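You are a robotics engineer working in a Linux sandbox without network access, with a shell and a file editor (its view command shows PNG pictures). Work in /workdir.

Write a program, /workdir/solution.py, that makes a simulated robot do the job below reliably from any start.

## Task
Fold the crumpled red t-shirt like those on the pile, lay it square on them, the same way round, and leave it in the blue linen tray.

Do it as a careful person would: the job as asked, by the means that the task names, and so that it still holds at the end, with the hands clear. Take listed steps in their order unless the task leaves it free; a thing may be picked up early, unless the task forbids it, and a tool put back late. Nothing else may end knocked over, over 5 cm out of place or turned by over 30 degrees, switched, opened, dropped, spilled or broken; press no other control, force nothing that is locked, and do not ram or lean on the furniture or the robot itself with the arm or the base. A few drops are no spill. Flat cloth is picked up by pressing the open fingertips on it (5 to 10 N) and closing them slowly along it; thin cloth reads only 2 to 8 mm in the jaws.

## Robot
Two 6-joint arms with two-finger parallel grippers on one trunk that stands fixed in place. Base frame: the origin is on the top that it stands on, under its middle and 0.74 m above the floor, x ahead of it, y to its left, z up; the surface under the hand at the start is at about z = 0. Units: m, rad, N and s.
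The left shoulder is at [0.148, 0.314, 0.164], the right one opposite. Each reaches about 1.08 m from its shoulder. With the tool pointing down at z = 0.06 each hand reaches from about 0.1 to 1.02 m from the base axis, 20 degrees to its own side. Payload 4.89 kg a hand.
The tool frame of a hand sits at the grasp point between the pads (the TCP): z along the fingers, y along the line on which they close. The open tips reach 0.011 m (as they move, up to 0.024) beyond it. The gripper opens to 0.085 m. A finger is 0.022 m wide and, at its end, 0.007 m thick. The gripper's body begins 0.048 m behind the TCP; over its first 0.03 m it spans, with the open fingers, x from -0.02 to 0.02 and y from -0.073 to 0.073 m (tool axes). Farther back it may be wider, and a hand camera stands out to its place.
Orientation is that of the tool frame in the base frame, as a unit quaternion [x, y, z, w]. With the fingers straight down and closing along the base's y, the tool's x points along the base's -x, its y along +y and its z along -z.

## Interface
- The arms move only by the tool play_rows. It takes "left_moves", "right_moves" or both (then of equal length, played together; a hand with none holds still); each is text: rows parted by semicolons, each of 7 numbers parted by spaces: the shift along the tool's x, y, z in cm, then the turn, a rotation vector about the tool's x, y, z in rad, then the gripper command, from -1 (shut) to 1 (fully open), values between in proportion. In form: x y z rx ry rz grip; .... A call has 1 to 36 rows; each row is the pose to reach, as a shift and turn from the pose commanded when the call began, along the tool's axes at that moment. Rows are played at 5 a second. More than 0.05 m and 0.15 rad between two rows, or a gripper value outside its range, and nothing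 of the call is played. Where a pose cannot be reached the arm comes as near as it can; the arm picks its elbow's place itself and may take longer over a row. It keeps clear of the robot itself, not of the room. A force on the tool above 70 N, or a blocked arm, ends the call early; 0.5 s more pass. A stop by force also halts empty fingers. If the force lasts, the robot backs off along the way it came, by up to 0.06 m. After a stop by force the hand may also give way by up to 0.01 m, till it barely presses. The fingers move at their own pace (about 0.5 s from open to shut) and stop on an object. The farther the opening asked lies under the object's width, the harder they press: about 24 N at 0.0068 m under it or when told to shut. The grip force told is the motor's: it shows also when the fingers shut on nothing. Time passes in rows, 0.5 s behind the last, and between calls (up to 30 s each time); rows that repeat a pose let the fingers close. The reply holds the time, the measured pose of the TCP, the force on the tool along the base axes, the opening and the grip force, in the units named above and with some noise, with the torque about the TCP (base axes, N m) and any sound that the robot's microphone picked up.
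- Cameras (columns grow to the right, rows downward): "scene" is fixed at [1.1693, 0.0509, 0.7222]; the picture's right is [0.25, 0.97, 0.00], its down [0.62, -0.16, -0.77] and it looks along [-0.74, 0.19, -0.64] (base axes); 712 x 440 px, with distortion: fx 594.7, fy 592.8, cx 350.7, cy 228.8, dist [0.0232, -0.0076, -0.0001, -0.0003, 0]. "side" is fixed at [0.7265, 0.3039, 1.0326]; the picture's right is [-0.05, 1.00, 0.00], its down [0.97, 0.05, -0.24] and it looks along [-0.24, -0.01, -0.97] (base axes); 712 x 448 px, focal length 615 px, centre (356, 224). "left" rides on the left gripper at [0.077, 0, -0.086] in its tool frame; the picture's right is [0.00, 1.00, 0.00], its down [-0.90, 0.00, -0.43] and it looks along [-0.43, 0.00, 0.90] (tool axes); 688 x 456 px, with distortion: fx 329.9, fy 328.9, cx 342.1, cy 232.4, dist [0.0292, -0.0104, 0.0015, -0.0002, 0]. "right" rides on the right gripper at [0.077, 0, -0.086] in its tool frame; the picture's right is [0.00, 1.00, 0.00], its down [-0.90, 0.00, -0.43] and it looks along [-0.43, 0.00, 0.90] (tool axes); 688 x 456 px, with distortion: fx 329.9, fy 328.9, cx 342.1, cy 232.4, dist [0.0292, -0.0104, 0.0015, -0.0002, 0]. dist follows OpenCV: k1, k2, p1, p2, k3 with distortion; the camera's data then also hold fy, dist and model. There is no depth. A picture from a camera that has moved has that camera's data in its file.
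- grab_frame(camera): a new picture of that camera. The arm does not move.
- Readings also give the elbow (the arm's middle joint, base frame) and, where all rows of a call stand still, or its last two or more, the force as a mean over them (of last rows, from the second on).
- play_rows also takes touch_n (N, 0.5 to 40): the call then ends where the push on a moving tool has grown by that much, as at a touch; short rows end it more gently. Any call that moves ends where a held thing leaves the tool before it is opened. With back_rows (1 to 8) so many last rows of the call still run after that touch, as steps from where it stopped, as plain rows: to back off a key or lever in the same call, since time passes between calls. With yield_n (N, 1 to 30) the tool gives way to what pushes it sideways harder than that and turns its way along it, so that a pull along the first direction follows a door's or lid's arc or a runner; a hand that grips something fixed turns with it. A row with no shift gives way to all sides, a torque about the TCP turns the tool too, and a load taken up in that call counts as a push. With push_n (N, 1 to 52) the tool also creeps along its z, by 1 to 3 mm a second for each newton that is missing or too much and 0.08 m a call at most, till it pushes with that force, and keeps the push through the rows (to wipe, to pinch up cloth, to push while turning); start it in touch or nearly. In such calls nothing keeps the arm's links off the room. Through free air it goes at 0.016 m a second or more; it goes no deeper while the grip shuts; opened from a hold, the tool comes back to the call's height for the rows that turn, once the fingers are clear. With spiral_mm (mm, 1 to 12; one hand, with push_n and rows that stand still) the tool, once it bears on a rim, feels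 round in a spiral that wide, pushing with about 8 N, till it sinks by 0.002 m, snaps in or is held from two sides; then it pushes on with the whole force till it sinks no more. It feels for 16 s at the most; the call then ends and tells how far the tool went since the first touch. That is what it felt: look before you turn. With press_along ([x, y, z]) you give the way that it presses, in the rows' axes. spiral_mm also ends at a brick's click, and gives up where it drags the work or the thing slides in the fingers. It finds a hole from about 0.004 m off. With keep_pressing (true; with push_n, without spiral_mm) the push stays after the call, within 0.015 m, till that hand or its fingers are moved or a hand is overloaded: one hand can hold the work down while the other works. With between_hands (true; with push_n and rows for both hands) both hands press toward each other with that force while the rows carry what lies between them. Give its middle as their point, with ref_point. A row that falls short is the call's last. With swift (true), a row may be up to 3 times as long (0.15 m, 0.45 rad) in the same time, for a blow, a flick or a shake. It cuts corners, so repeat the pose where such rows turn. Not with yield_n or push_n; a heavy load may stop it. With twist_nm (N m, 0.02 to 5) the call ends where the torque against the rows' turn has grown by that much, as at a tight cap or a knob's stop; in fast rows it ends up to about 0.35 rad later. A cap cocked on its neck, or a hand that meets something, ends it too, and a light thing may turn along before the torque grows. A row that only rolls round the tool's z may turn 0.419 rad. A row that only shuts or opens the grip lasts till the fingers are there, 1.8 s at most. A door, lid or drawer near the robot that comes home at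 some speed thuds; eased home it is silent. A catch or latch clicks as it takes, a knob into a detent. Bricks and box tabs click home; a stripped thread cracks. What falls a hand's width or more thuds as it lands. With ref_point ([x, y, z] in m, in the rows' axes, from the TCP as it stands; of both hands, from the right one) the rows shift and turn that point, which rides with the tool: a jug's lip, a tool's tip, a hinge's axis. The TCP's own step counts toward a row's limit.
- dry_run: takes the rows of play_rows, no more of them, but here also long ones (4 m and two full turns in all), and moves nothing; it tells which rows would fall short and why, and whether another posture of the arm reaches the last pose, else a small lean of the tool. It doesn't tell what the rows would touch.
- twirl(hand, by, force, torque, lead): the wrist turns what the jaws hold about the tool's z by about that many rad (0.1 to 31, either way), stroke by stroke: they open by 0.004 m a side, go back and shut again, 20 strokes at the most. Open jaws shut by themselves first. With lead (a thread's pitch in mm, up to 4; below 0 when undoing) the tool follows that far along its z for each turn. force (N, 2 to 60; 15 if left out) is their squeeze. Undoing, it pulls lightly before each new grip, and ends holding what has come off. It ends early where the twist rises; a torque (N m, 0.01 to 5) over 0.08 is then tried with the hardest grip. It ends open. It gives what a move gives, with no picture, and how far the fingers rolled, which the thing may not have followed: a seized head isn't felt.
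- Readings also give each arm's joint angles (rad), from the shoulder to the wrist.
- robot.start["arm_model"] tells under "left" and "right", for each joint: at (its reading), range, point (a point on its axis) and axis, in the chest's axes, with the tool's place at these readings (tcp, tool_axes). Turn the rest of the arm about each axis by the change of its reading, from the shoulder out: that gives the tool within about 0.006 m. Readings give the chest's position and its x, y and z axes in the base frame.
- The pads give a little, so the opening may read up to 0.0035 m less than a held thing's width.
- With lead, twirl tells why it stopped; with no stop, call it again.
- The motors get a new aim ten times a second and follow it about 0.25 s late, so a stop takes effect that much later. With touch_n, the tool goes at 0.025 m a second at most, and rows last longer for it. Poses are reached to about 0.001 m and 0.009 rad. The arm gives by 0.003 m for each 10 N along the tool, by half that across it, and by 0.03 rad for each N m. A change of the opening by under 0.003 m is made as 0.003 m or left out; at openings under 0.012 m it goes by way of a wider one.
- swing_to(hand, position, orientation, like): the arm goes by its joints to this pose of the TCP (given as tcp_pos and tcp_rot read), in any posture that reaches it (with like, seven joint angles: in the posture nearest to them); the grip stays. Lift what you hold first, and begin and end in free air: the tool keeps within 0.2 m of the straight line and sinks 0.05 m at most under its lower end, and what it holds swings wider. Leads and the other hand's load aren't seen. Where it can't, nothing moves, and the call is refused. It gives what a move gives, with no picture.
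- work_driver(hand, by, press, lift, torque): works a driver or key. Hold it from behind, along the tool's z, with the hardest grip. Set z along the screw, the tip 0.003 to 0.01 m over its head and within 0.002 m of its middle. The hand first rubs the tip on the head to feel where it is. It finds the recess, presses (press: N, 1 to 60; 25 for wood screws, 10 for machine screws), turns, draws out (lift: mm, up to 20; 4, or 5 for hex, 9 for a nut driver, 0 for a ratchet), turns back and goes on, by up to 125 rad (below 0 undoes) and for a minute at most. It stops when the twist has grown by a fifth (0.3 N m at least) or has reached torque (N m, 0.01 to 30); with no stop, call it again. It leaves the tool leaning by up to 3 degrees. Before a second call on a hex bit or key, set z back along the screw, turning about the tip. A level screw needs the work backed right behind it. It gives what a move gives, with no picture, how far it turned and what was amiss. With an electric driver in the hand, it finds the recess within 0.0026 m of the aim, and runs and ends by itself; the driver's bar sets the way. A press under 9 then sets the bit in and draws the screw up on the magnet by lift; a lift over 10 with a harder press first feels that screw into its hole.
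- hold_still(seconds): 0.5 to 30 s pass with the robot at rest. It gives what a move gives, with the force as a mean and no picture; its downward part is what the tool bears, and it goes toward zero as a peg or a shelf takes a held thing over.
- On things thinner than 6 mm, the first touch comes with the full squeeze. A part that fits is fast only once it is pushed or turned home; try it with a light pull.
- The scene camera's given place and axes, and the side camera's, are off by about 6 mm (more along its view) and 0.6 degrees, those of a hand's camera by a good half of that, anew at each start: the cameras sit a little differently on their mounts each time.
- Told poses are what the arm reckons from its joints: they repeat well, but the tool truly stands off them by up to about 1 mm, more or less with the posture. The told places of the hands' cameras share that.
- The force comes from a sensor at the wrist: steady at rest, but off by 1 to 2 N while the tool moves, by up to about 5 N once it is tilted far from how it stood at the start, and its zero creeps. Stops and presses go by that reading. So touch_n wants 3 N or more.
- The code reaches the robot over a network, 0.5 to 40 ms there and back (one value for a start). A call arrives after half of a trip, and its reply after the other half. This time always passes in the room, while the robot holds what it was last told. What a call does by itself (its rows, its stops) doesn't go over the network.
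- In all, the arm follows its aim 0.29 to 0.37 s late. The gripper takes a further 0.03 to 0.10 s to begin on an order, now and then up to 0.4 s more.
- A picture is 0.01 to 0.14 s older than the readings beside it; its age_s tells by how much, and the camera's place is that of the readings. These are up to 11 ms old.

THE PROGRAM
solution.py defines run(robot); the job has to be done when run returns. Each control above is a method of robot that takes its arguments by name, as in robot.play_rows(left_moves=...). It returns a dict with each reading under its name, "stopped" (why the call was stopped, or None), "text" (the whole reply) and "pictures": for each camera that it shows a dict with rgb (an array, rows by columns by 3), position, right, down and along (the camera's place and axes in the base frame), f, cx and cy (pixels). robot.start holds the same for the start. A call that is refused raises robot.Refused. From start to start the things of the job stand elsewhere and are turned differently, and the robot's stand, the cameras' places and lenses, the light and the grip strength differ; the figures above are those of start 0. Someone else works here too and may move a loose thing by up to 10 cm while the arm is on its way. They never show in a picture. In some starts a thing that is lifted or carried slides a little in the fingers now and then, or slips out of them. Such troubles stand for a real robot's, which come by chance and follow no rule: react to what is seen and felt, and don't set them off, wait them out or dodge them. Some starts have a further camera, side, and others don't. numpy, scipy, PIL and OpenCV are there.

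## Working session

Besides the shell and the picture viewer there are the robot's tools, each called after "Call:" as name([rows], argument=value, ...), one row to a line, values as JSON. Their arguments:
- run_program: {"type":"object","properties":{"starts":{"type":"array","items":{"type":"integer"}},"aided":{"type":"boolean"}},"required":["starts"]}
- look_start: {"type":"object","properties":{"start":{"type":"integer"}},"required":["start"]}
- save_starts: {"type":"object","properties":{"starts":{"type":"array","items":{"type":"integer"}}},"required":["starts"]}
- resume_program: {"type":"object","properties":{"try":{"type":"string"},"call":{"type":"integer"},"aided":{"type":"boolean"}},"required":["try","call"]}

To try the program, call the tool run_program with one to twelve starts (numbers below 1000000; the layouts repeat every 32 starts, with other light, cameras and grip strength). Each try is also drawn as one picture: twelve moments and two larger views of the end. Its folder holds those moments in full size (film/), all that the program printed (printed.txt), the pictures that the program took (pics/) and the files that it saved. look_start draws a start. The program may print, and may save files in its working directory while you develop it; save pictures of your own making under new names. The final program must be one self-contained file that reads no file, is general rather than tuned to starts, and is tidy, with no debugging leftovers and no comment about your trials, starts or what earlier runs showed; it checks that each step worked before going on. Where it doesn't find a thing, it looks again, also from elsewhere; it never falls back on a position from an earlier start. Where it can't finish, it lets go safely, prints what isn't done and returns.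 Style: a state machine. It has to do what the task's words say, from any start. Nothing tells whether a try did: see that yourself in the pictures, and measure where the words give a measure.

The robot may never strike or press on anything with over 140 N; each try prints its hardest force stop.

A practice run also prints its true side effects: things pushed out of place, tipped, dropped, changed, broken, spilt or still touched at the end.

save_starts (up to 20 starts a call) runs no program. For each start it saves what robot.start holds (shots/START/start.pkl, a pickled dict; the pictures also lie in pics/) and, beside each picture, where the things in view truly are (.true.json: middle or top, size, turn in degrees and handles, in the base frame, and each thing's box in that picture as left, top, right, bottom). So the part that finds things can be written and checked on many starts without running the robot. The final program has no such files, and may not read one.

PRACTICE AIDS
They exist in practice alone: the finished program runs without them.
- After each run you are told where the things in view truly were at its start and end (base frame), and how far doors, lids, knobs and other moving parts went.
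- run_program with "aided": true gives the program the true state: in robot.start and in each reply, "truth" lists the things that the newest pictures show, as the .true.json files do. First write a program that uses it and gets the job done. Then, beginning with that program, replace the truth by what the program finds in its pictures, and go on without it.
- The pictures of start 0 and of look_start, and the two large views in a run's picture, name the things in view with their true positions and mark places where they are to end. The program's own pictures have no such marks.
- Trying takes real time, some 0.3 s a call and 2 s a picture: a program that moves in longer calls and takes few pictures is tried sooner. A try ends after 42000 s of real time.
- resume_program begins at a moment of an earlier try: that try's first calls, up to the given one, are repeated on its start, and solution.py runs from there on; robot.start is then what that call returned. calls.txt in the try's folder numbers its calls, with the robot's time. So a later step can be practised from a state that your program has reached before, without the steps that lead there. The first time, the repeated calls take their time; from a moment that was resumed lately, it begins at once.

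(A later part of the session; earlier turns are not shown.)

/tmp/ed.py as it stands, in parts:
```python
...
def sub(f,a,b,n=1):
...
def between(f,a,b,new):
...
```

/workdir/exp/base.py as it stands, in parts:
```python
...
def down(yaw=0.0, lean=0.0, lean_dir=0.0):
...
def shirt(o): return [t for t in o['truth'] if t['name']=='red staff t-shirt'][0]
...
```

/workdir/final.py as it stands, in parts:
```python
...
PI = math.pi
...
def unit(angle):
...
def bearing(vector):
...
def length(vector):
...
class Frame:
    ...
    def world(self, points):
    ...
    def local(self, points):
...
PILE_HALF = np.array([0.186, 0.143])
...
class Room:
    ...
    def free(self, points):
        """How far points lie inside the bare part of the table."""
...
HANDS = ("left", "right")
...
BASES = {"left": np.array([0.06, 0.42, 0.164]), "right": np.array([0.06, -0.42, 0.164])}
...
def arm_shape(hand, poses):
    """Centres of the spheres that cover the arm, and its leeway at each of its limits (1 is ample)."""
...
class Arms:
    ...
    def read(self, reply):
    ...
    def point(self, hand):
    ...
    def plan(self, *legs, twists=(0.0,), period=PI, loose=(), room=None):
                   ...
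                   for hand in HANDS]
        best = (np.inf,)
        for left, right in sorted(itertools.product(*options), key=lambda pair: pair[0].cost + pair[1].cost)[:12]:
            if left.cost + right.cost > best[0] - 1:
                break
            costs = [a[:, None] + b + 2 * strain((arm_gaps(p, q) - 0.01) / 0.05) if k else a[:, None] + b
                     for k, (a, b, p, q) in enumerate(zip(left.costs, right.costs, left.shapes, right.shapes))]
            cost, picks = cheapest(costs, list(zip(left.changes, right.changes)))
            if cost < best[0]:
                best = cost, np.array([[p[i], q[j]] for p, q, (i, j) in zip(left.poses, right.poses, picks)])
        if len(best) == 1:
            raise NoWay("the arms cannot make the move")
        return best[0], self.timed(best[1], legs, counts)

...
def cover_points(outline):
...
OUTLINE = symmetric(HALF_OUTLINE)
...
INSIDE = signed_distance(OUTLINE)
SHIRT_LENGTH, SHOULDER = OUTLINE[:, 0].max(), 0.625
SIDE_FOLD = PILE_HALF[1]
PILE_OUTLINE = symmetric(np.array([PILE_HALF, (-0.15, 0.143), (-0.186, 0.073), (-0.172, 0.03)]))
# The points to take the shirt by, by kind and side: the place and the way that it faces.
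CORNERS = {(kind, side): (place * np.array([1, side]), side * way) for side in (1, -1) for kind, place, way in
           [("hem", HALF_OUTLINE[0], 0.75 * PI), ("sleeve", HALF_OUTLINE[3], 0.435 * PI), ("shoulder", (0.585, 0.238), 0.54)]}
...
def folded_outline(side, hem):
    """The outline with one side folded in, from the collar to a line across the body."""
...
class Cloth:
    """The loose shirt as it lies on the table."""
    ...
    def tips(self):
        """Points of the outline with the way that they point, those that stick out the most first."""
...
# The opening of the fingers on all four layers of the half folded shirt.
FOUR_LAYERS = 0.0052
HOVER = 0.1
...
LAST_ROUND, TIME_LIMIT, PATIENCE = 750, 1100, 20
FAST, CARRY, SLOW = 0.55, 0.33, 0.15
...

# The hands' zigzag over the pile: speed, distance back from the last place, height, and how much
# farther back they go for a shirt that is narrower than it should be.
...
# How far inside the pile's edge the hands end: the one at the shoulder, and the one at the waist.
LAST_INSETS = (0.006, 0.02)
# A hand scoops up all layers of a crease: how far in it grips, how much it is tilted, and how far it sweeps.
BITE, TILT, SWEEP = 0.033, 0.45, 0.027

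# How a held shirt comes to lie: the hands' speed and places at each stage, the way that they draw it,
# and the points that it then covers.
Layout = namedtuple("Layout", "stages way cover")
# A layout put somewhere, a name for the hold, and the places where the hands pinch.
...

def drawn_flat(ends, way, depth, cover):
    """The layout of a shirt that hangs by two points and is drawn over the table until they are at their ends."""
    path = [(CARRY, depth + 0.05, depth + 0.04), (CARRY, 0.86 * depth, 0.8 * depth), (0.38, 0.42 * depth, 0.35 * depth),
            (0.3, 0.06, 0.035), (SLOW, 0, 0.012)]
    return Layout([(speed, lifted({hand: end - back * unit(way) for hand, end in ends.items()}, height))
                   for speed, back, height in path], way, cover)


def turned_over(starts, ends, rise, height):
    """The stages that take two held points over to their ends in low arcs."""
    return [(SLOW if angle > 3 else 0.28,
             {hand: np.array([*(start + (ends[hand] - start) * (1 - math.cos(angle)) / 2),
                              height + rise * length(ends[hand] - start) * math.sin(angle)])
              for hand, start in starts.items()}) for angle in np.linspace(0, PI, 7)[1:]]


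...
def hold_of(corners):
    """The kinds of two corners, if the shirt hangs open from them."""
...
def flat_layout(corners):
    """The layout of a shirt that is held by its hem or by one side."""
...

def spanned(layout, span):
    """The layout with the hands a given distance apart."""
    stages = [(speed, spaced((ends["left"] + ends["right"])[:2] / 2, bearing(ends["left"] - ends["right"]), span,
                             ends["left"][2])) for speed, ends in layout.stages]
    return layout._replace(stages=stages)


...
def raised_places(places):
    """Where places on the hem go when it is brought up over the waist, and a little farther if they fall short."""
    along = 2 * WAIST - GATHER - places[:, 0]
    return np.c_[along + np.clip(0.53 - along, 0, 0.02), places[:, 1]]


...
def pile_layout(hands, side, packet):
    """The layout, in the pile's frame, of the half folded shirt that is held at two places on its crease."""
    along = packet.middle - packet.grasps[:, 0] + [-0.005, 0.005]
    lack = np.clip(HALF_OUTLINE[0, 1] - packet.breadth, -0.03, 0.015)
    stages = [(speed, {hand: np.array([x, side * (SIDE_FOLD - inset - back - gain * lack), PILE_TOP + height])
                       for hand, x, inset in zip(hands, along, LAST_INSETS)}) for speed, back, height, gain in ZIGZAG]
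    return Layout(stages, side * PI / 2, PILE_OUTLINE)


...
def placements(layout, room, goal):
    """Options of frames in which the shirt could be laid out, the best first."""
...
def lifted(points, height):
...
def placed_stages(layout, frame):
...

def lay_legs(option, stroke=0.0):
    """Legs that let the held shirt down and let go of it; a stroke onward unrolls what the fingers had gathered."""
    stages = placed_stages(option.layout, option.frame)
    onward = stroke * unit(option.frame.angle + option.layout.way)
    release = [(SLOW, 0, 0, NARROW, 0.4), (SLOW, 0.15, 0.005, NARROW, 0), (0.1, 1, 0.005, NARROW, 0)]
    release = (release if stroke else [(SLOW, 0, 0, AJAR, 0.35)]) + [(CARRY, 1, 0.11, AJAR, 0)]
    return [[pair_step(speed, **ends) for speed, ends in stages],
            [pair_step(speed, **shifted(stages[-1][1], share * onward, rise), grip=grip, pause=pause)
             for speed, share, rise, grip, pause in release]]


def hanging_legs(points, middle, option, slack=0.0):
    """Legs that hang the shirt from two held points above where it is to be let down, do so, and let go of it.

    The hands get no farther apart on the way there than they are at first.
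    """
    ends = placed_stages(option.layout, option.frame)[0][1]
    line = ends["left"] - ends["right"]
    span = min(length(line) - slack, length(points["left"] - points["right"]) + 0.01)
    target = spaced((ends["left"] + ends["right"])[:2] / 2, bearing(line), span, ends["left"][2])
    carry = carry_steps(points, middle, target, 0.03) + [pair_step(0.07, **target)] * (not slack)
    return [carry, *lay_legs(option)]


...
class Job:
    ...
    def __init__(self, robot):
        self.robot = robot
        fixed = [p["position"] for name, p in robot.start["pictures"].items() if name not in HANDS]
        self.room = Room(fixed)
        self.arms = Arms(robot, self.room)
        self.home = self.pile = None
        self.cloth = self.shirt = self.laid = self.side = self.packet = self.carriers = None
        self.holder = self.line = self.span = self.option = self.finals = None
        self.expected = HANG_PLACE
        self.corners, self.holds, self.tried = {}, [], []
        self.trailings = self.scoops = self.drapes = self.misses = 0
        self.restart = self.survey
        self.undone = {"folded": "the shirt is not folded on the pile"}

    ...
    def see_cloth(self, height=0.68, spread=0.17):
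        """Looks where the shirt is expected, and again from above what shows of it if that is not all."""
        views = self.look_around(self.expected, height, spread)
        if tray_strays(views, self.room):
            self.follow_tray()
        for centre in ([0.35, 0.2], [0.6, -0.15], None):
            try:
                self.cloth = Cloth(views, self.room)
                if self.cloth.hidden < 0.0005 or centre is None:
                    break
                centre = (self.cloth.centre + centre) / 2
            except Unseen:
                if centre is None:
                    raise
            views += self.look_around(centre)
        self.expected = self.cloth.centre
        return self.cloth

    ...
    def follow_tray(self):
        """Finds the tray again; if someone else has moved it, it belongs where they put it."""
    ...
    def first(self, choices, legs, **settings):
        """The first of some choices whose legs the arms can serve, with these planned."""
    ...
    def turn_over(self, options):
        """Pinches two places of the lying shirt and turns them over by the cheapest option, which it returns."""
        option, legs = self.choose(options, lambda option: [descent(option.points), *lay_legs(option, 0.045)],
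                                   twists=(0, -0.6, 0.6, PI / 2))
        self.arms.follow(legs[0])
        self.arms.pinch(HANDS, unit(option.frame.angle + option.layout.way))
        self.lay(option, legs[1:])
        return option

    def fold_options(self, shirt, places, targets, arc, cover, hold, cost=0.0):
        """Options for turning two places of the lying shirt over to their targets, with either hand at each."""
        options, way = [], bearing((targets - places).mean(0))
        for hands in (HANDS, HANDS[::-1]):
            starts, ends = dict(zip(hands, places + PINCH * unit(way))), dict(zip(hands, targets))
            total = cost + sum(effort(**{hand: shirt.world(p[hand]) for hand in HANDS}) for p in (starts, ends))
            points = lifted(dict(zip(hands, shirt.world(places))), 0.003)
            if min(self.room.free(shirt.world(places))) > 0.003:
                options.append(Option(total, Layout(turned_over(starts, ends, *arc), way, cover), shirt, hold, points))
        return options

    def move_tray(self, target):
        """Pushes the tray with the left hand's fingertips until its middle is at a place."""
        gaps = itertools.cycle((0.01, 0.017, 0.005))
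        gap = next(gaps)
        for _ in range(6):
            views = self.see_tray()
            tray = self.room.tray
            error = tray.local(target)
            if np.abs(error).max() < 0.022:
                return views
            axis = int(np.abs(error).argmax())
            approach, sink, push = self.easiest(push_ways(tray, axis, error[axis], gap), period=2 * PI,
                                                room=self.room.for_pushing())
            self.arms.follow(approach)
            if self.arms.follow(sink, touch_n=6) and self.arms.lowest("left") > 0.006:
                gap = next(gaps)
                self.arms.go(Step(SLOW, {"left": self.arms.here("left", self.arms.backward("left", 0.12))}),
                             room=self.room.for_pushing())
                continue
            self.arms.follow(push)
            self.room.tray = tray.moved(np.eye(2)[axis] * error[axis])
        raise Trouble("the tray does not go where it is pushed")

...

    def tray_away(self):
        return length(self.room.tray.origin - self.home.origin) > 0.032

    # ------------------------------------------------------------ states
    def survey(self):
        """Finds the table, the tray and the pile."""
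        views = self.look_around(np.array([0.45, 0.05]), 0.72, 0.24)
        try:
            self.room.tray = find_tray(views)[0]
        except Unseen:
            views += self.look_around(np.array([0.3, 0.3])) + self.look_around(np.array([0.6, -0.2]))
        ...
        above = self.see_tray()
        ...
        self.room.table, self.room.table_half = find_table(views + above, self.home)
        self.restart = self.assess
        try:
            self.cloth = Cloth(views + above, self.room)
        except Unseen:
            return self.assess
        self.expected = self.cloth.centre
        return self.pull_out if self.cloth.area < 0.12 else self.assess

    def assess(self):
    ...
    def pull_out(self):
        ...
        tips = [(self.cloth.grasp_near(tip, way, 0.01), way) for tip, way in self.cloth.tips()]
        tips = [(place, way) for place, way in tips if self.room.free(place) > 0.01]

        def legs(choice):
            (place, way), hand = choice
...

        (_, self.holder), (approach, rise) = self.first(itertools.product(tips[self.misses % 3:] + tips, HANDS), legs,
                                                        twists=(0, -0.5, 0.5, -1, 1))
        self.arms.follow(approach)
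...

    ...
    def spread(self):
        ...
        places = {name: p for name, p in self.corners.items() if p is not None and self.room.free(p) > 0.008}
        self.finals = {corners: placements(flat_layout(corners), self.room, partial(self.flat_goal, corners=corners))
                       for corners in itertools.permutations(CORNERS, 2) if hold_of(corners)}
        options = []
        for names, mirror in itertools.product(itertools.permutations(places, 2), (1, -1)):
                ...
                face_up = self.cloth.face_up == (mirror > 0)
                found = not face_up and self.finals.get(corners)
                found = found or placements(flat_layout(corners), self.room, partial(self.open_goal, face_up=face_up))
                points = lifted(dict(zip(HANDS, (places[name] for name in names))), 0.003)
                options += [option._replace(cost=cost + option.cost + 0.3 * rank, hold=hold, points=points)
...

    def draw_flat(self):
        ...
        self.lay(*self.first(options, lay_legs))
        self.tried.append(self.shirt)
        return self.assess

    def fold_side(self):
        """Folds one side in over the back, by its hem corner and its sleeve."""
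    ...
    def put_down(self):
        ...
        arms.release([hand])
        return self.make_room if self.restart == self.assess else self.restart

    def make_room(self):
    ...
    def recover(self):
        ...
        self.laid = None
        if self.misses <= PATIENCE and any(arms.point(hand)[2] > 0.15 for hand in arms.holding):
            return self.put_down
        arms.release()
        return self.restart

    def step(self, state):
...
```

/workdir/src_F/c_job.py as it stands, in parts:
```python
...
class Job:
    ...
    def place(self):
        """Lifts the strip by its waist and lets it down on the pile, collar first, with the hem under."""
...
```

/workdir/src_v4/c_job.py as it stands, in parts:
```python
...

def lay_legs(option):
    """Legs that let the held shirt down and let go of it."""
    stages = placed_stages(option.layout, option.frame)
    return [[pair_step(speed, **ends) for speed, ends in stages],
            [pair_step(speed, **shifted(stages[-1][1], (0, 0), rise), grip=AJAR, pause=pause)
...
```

View /workdir/view/a.jpg

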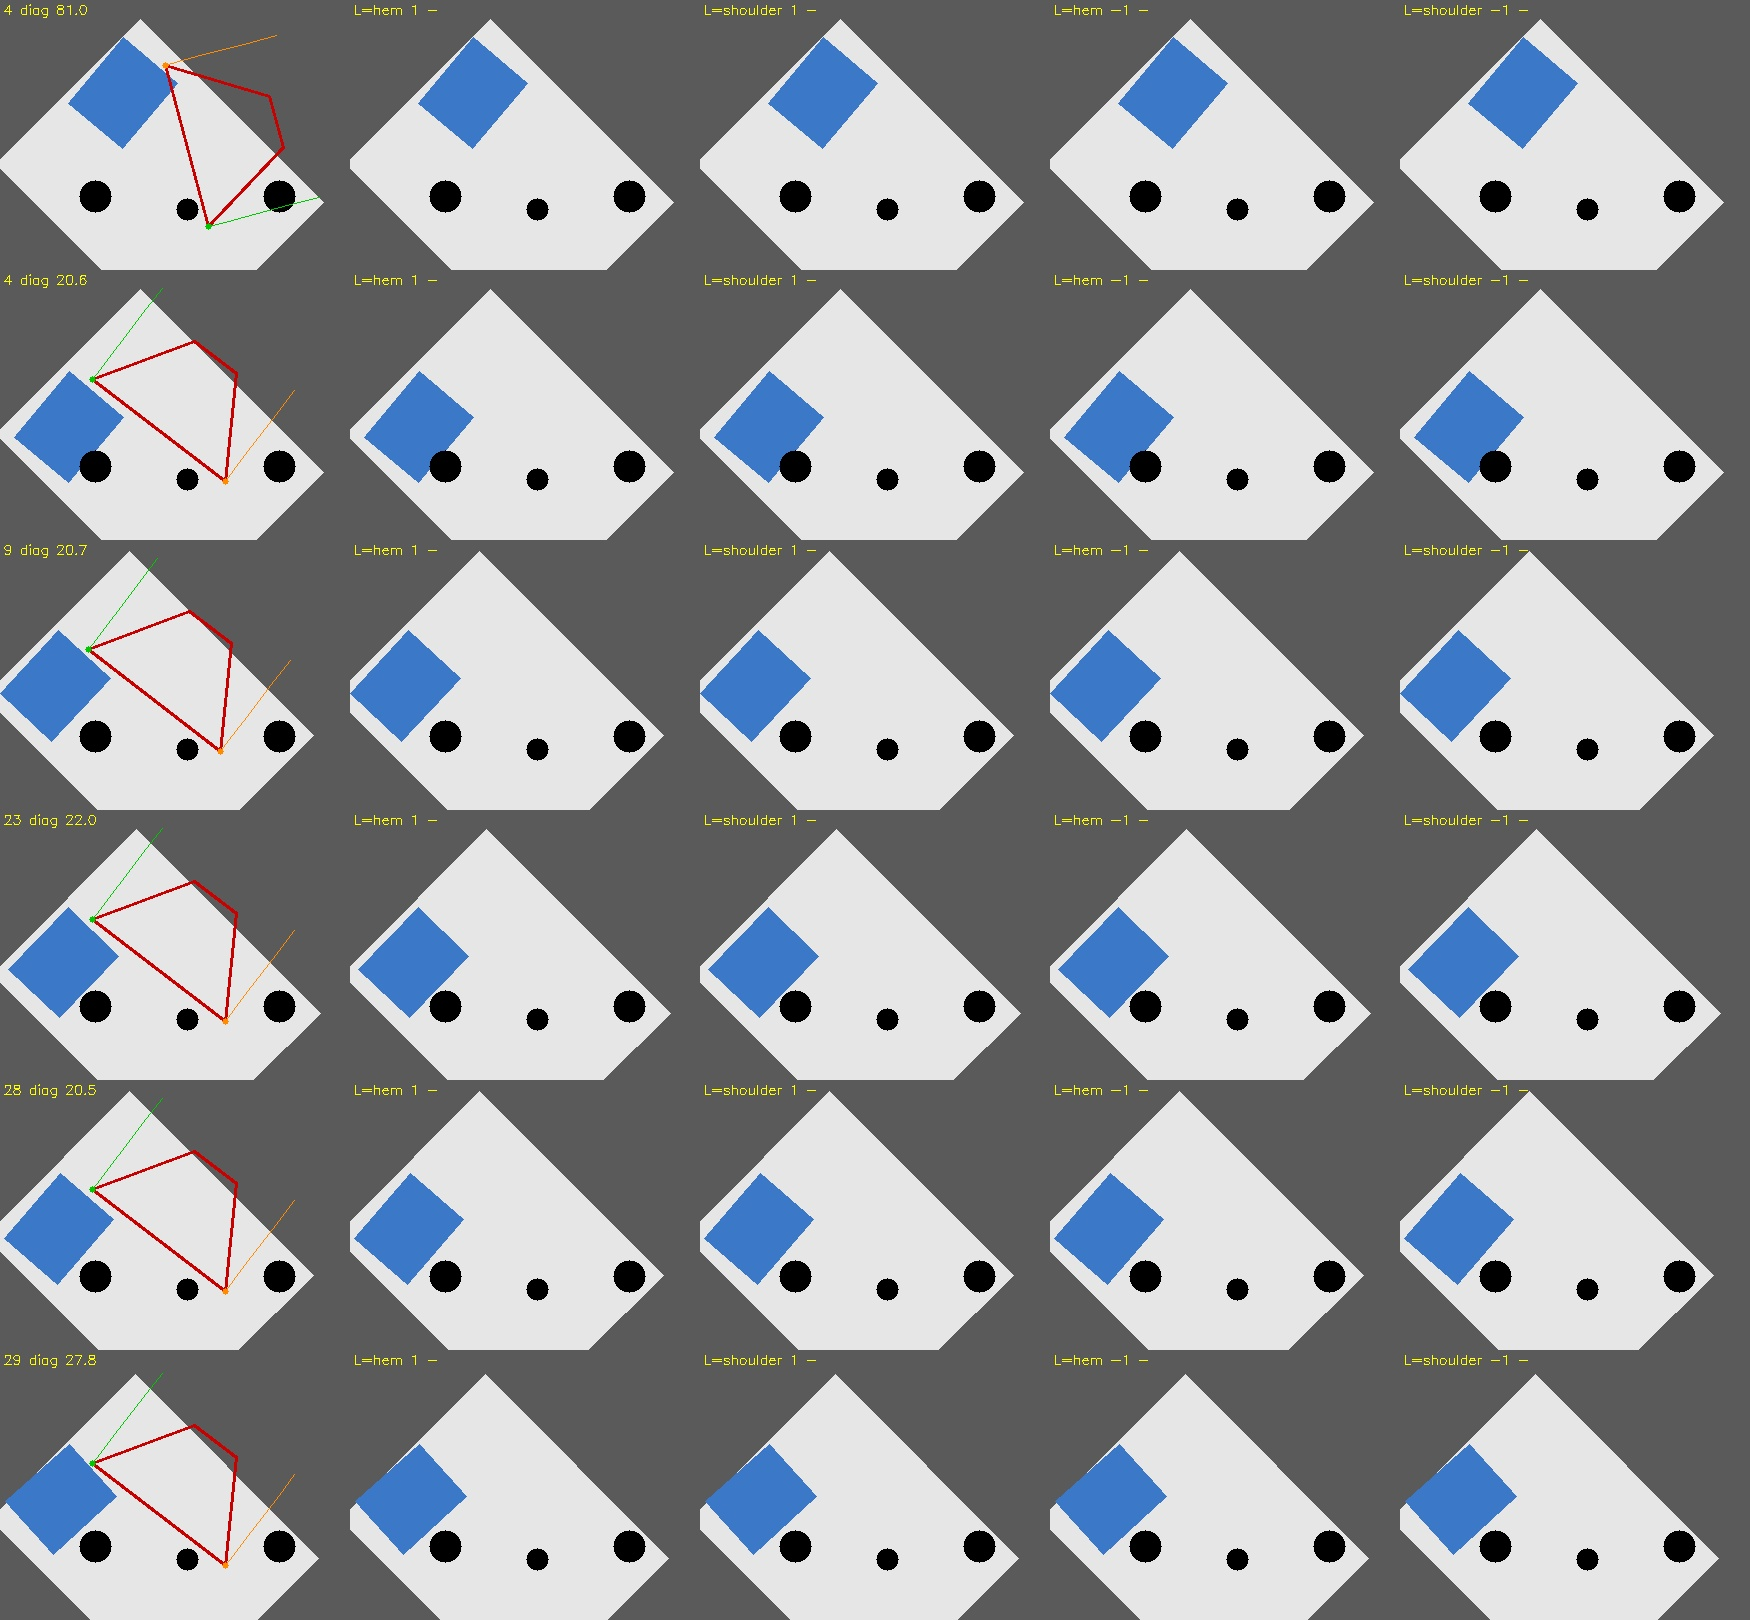

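View /workdir/view/p.jpg

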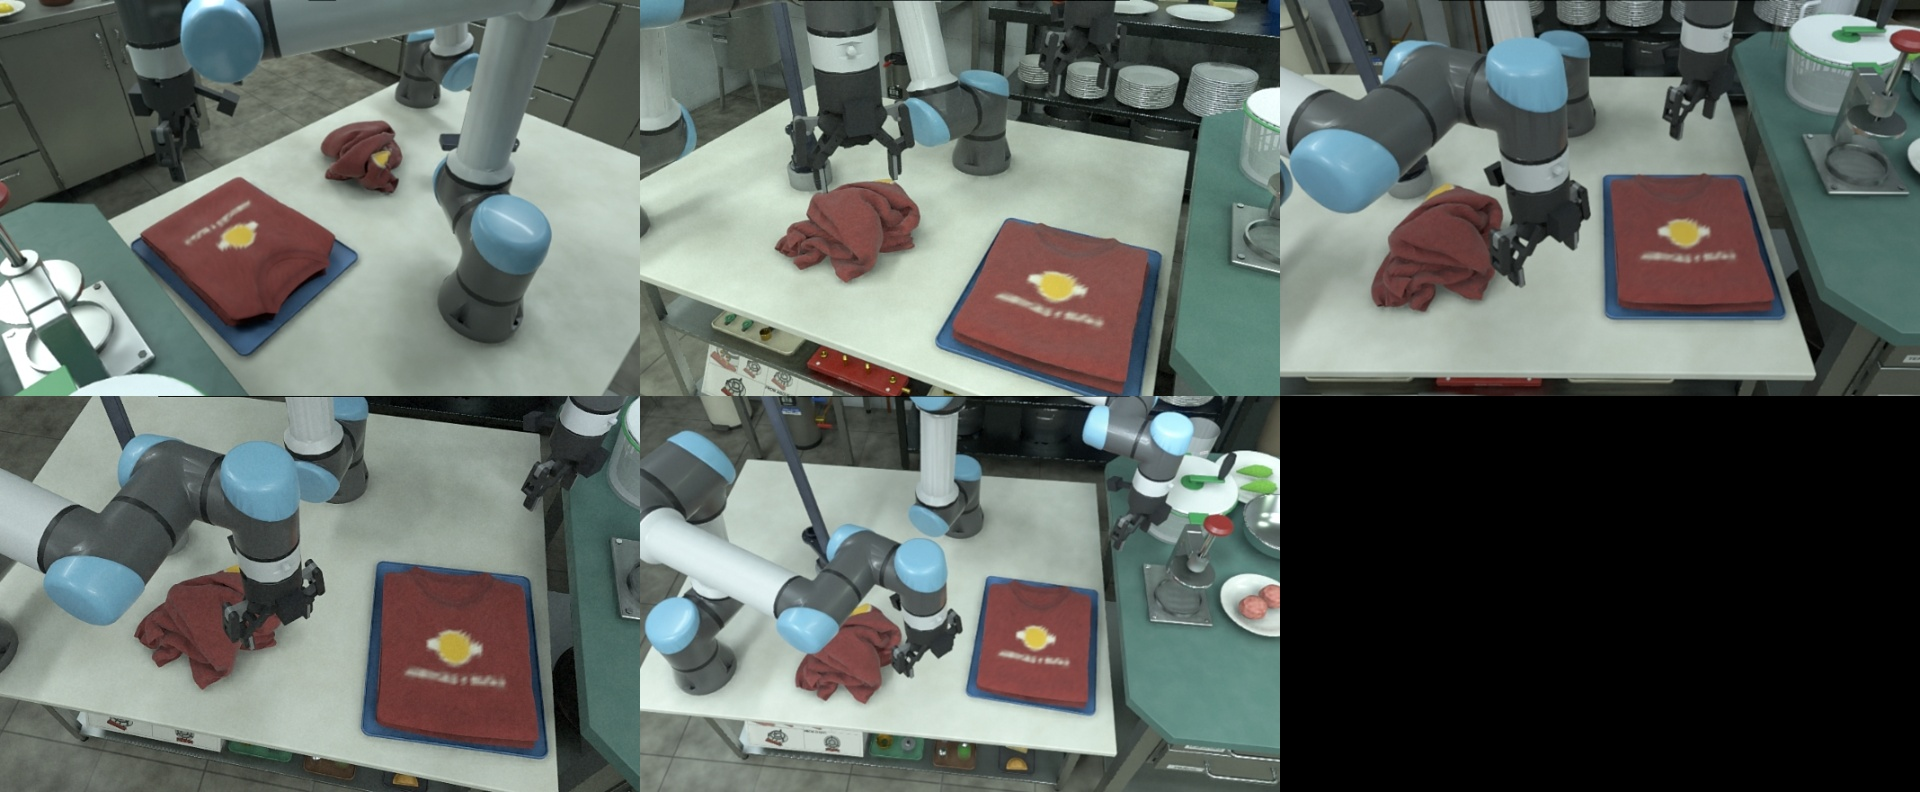

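```bash
cd /workdir; rm -rf src_v5; cp -r src src_v5; cat /tmp/ed.py; cat > /tmp/e1.py <<'E'
exec(open('/tmp/ed.py').read())
# planner: poses between the nodes
sub(A,'''            if cost < best[0]:
                best = cost, np.array([[p[i], q[j]] for p, q, (i, j) in zip(left.poses, right.poses, picks)])
''','''            nodes = np.array([[p[i], q[j]] for p, q, (i, j) in zip(left.poses, right.poses, picks)])
            halfway = (nodes[1:] + nodes[:-1]) / 2
            if cost < best[0] and all(arm_shape(h, halfway[:, k])[1][:, 0].min() > -0.15 for k, h in enumerate(HANDS)):
                best = cost, nodes
''')
sub(B,'''SHIRT_LENGTH, SHOULDER = OUTLINE[:, 0].max(), 0.625
SIDE_FOLD = PILE_HALF[1]
''','''SHIRT_LENGTH, SHOULDER, SIDE_FOLD = OUTLINE[:, 0].max(), 0.63, 0.132
''')
sub(C,'FOUR_LAYERS = 0.0052','FOUR_LAYERS = 0.0055')
sub(C,'LAST_INSETS = (0.006, 0.02)','LAST_INSETS = (0.011, 0.019)')
sub(C,'BITE, TILT, SWEEP = 0.033, 0.45, 0.027','BITE, TILT, SWEEP = 0.036, 0.45, 0.027')
sub(C,'side * (SIDE_FOLD - inset - back - gain * lack)','side * (PILE_HALF[1] - inset - back - gain * lack)')
sub(C,'packet.middle - packet.grasps[:, 0] + [-0.005, 0.005]','packet.middle - packet.grasps[:, 0] + [-0.008, 0.002]')
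sub(C,'''    return np.c_[along + np.clip(0.53 - along, 0, 0.02), places[:, 1]]''',
'''    return np.c_[along + np.clip(0.53 - along, 0, 0.02) + [0, 0.01], places[:, 1] + 0.004 * np.sign(places[0, 1])]''')
sub(C,'points = lifted(dict(zip(hands, shirt.world(places))), 0.003)','points = lifted(dict(zip(hands, shirt.world(places))), 0.002)')
# layouts
sub(C,'''# and the points that it then covers.
Layout = namedtuple("Layout", "stages way cover")''','''# the points that it then covers, and how far the opened fingers stroke on to unroll what they had gathered.
Layout = namedtuple("Layout", "stages way cover stroke", defaults=[0.0])''')
between(C,'def drawn_flat(','def turned_over(','''def drawn_flat(ends, way, depth, cover, path=None):
    """The layout of a shirt that hangs by two points and is drawn over the table until they are at their ends.

    The path gives the hands' speed, distance short of the ends, and height.
    """
    path = path or [(CARRY, depth + 0.05, depth + 0.04), (CARRY, 0.86 * depth, 0.8 * depth),
                    (0.38, 0.42 * depth, 0.35 * depth), (0.3, 0.06, 0.035), (SLOW, 0, 0.012)]
    return Layout([(speed, lifted({hand: end - back * unit(way) for hand, end in ends.items()}, height))
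                   for speed, back, height in path], way, cover)


''')
sub(C,'''def spanned(layout, span):''','''def creased_layout(corners):
    """The layout of a shirt that is held by one side, which is folded in as it comes down."""
    side = corners[0][1]
    ends = dict(zip(HANDS, map(grasp_place, corners)))
    cover = cover_points(folded_outline(side, 0))
    return drawn_flat(ends, side * PI / 2, None, cover, FOLD_BACK)._replace(stroke=-0.03)


def spanned(layout, span):''')
sub(C,'''# The hands' zigzag over the pile''','''# The path on which one side is folded in while the shirt is drawn flat.
FOLD_BACK = [(CARRY, 0.5, 0.62), (CARRY, 0.46, 0.42), (0.38, 0.24, 0.2), (0.25, 0.035, 0.1), (SLOW, 0.1, 0.06),
             (SLOW, 0.14, 0.012)]
# The hands' zigzag over the pile''')
sub(C,'''def lay_legs(option, stroke=0.0):
    """Legs that let the held shirt down and let go of it; a stroke onward unrolls what the fingers had gathered."""
    stages = placed_stages(option.layout, option.frame)
''','''def lay_legs(option):
    """Legs that let the held shirt down and let go of it."""
    stages, stroke = placed_stages(option.layout, option.frame), option.layout.stroke
''')
sub(C,'*lay_legs(option, 0.045)]','*lay_legs(option)]')
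sub(C,'Layout(turned_over(starts, ends, *arc), way, cover)','Layout(turned_over(starts, ends, *arc), way, cover, 0.045)')
sub(C,'''        self.home = self.pile = None
''','''        self.home = self.pile = None
        self.cramped = False
''')
sub(C,'''    def move_tray(self, target):
        """Pushes the tray with the left hand's fingertips until its middle is at a place."""''','''    def move_tray(self, target, tolerance=0.022):
        """Pushes the tray with the left hand's fingertips until its middle is at a place.

        On its way toward the arm's foot, it first goes aside.
        """''')
sub(C,'''            if np.abs(error).max() < 0.022:
                return views
            axis = int(np.abs(error).argmax())
''','''            if np.abs(error).max() < tolerance:
                return views
            axis = 1 if error[0] < -0.2 and error[1] > 0.012 else int(np.abs(error).argmax())
''')
sub(C,'''    def tray_away(self):
        return length(self.room.tray.origin - self.home.origin) > 0.032
''','''    def last_holds(self):
        """Options for laying the shirt on its face, by the corners that the left and the right hand hold."""
        holds = [corners for corners in itertools.permutations(CORNERS, 2) if hold_of(corners)]
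        if self.cramped:
            return {corners: placements(creased_layout(corners), self.room, partial(self.fold_goal, side=corners[0][1]))
                    for corners in holds if hold_of(corners) == ("hem", "shoulder")}
        return {corners: placements(flat_layout(corners), self.room, partial(self.flat_goal, corners=corners))
                for corners in holds}

    def berth(self):
        """Where the tray waits while the shirt is spread: at home, or beside the left arm's foot if room is short."""
        x, y = self.home.local(BASES["left"])
        return self.home.world([x + 0.06, max(y + 0.265, 0)]) if self.cramped else self.home.origin

    def tray_away(self):
        return np.abs(self.room.tray.local(self.berth())).max() > 0.04
''')
sub(C,'''        self.restart = self.assess
        try:
            self.cloth = Cloth(views + above, self.room)
        except Unseen:
            return self.assess
        self.expected = self.cloth.centre
        return self.pull_out if self.cloth.area < 0.12 else self.assess
''','''        self.cramped = not any(self.last_holds().values())
        self.restart = self.make_room
        self.cloth = Cloth(views + above, self.room)
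        self.expected = self.cloth.centre
        return self.pull_out if self.cloth.area < 0.12 and not self.cramped else self.make_room
''')
sub(C,'''        tips = [(place, way) for place, way in tips if self.room.free(place) > 0.01]

''','''        hems = [(place, bearing(place - self.cloth.centre)) for (kind, _), place in self.corners.items()
                if kind == "hem" and place is not None]
        choices = [(hem, "left") for hem in hems] + list(itertools.product(tips[self.misses % 3:] + tips, HANDS))
        choices = [(tip, hand) for tip, hand in choices if self.room.free(tip[0]) > 0.01]

''')
sub(C,'''self.first(itertools.product(tips[self.misses % 3:] + tips, HANDS), legs,
                                                        twists=(0, -0.5, 0.5, -1, 1))''','''self.first(choices, legs, twists=(0, -0.5, 0.5, -1, 1))''')
sub(C,'''        self.finals = {corners: placements(flat_layout(corners), self.room, partial(self.flat_goal, corners=corners))
                       for corners in itertools.permutations(CORNERS, 2) if hold_of(corners)}
''','''        self.finals = self.last_holds()
''')
sub(C,'''                found = not face_up and self.finals.get(corners)
                found = found or placements(flat_layout(corners), self.room, partial(self.open_goal, face_up=face_up))
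''','''                found = [] if face_up else self.finals.get(corners, [])
                if not found and not self.cramped:
                    found = placements(flat_layout(corners), self.room, partial(self.open_goal, face_up=face_up))
''')
sub(C,'''        self.tried.append(self.shirt)
        return self.assess
''','''        self.tried.append(self.shirt)
        self.side = int(np.sign(self.option.layout.way))
        return self.fold_hem if self.cramped else self.assess
''')
sub(C,'''            self.restart = self.assess
            return self.take_back''','''            self.restart = self.make_room
            return self.take_back''')
sub(C,'''        return self.make_room if self.restart == self.assess else self.restart
''','''        return self.restart
''')
sub(C,'''            self.follow_tray()
            self.move_tray(self.home.origin)
        return self.assess
''','''            self.follow_tray()
            self.move_tray(self.berth(), 0.04)
        return self.assess
''')
sub(C,'''        if self.misses <= PATIENCE and any(arms.point(hand)[2] > 0.15 for hand in arms.holding):
            return self.put_down
''','''        raised_hands = [hand for hand in arms.holding if arms.point(hand)[2] > 0.15]
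        if raised_hands and self.misses <= PATIENCE:
            return self.put_down
''')
E
python3 /tmp/e1.py; grep -n "restart" src/*.py | cut -c1-170
```

```text
import re
def sub(f,a,b,n=1):
    s=open(f).read(); assert s.count(a)>=1,(f,a); assert n!=1 or s.count(a)==1,(f,a,s.count(a)); open(f,'w').write(s.replace(a,b))
def between(f,a,b,new):
    s=open(f).read(); i=s.index(a); j=s.index(b,i) if b else len(s); open(f,'w').write(s[:i]+new+s[j:])
A,B,C,D=('/workdir/src/'+n for n in('a_arms.py','b_eyes.py','c_job.py','dev.py'))
src/c_job.py:352:        self.restart = self.survey
src/c_job.py:604:        self.restart = self.make_room
src/c_job.py:829:        self.restart = self.check
src/c_job.py:849:            self.restart = self.make_room
src/c_job.py:890:        return self.restart
src/c_job.py:901:        self.restart = self.finish
src/c_job.py:916:        return self.restart
src/dev.py:107:        job.packet=job.packet and Packet(*job.packet); job.arms.pose=S['pose']; job.arms.holding=S['holding']; job.arms.read(robot.start); job.restart=job.
src/dev.py:112:        P=lambda d:{k:('F',v.origin,v.angle) if isinstance(v,Frame) else tuple(v) if isinstance(v,Packet) else v for k,v in d.items() if k not in('robot','
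src/dev.py:121:            if DEV.get('redo') and state==job.finish and DEV['redo'](job,robot): job.undone['folded']='x'; job.restart=job.assess; state=job.take_back; DEV
```

```bash
cd /workdir && ls && wc -l src/*.py && cat build.sh real.sh && ./build.sh
```

```text
build.sh
devsol.py
exp
final.py
pics
real.sh
runs
shots
sim
solution.py
src
src_F
src_v1
src_v2
src_v3
src_v4
src_v5
start0
tools
view
   468 src/a_arms.py
   400 src/b_eyes.py
   935 src/c_job.py
   123 src/dev.py
  1926 total
#!/bin/sh
cd /workdir/src; cat a_arms.py b_eyes.py c_job.py > /workdir/final.py; cat /workdir/final.py dev.py "$@" > /workdir/devsol.py
#!/bin/sh
# real.sh "DEV options" [extra src]
cd /workdir; o=$1; shift; ./build.sh "$@"; cp devsol.py solution.py; echo "DEV.update($o)" >> solution.py
```

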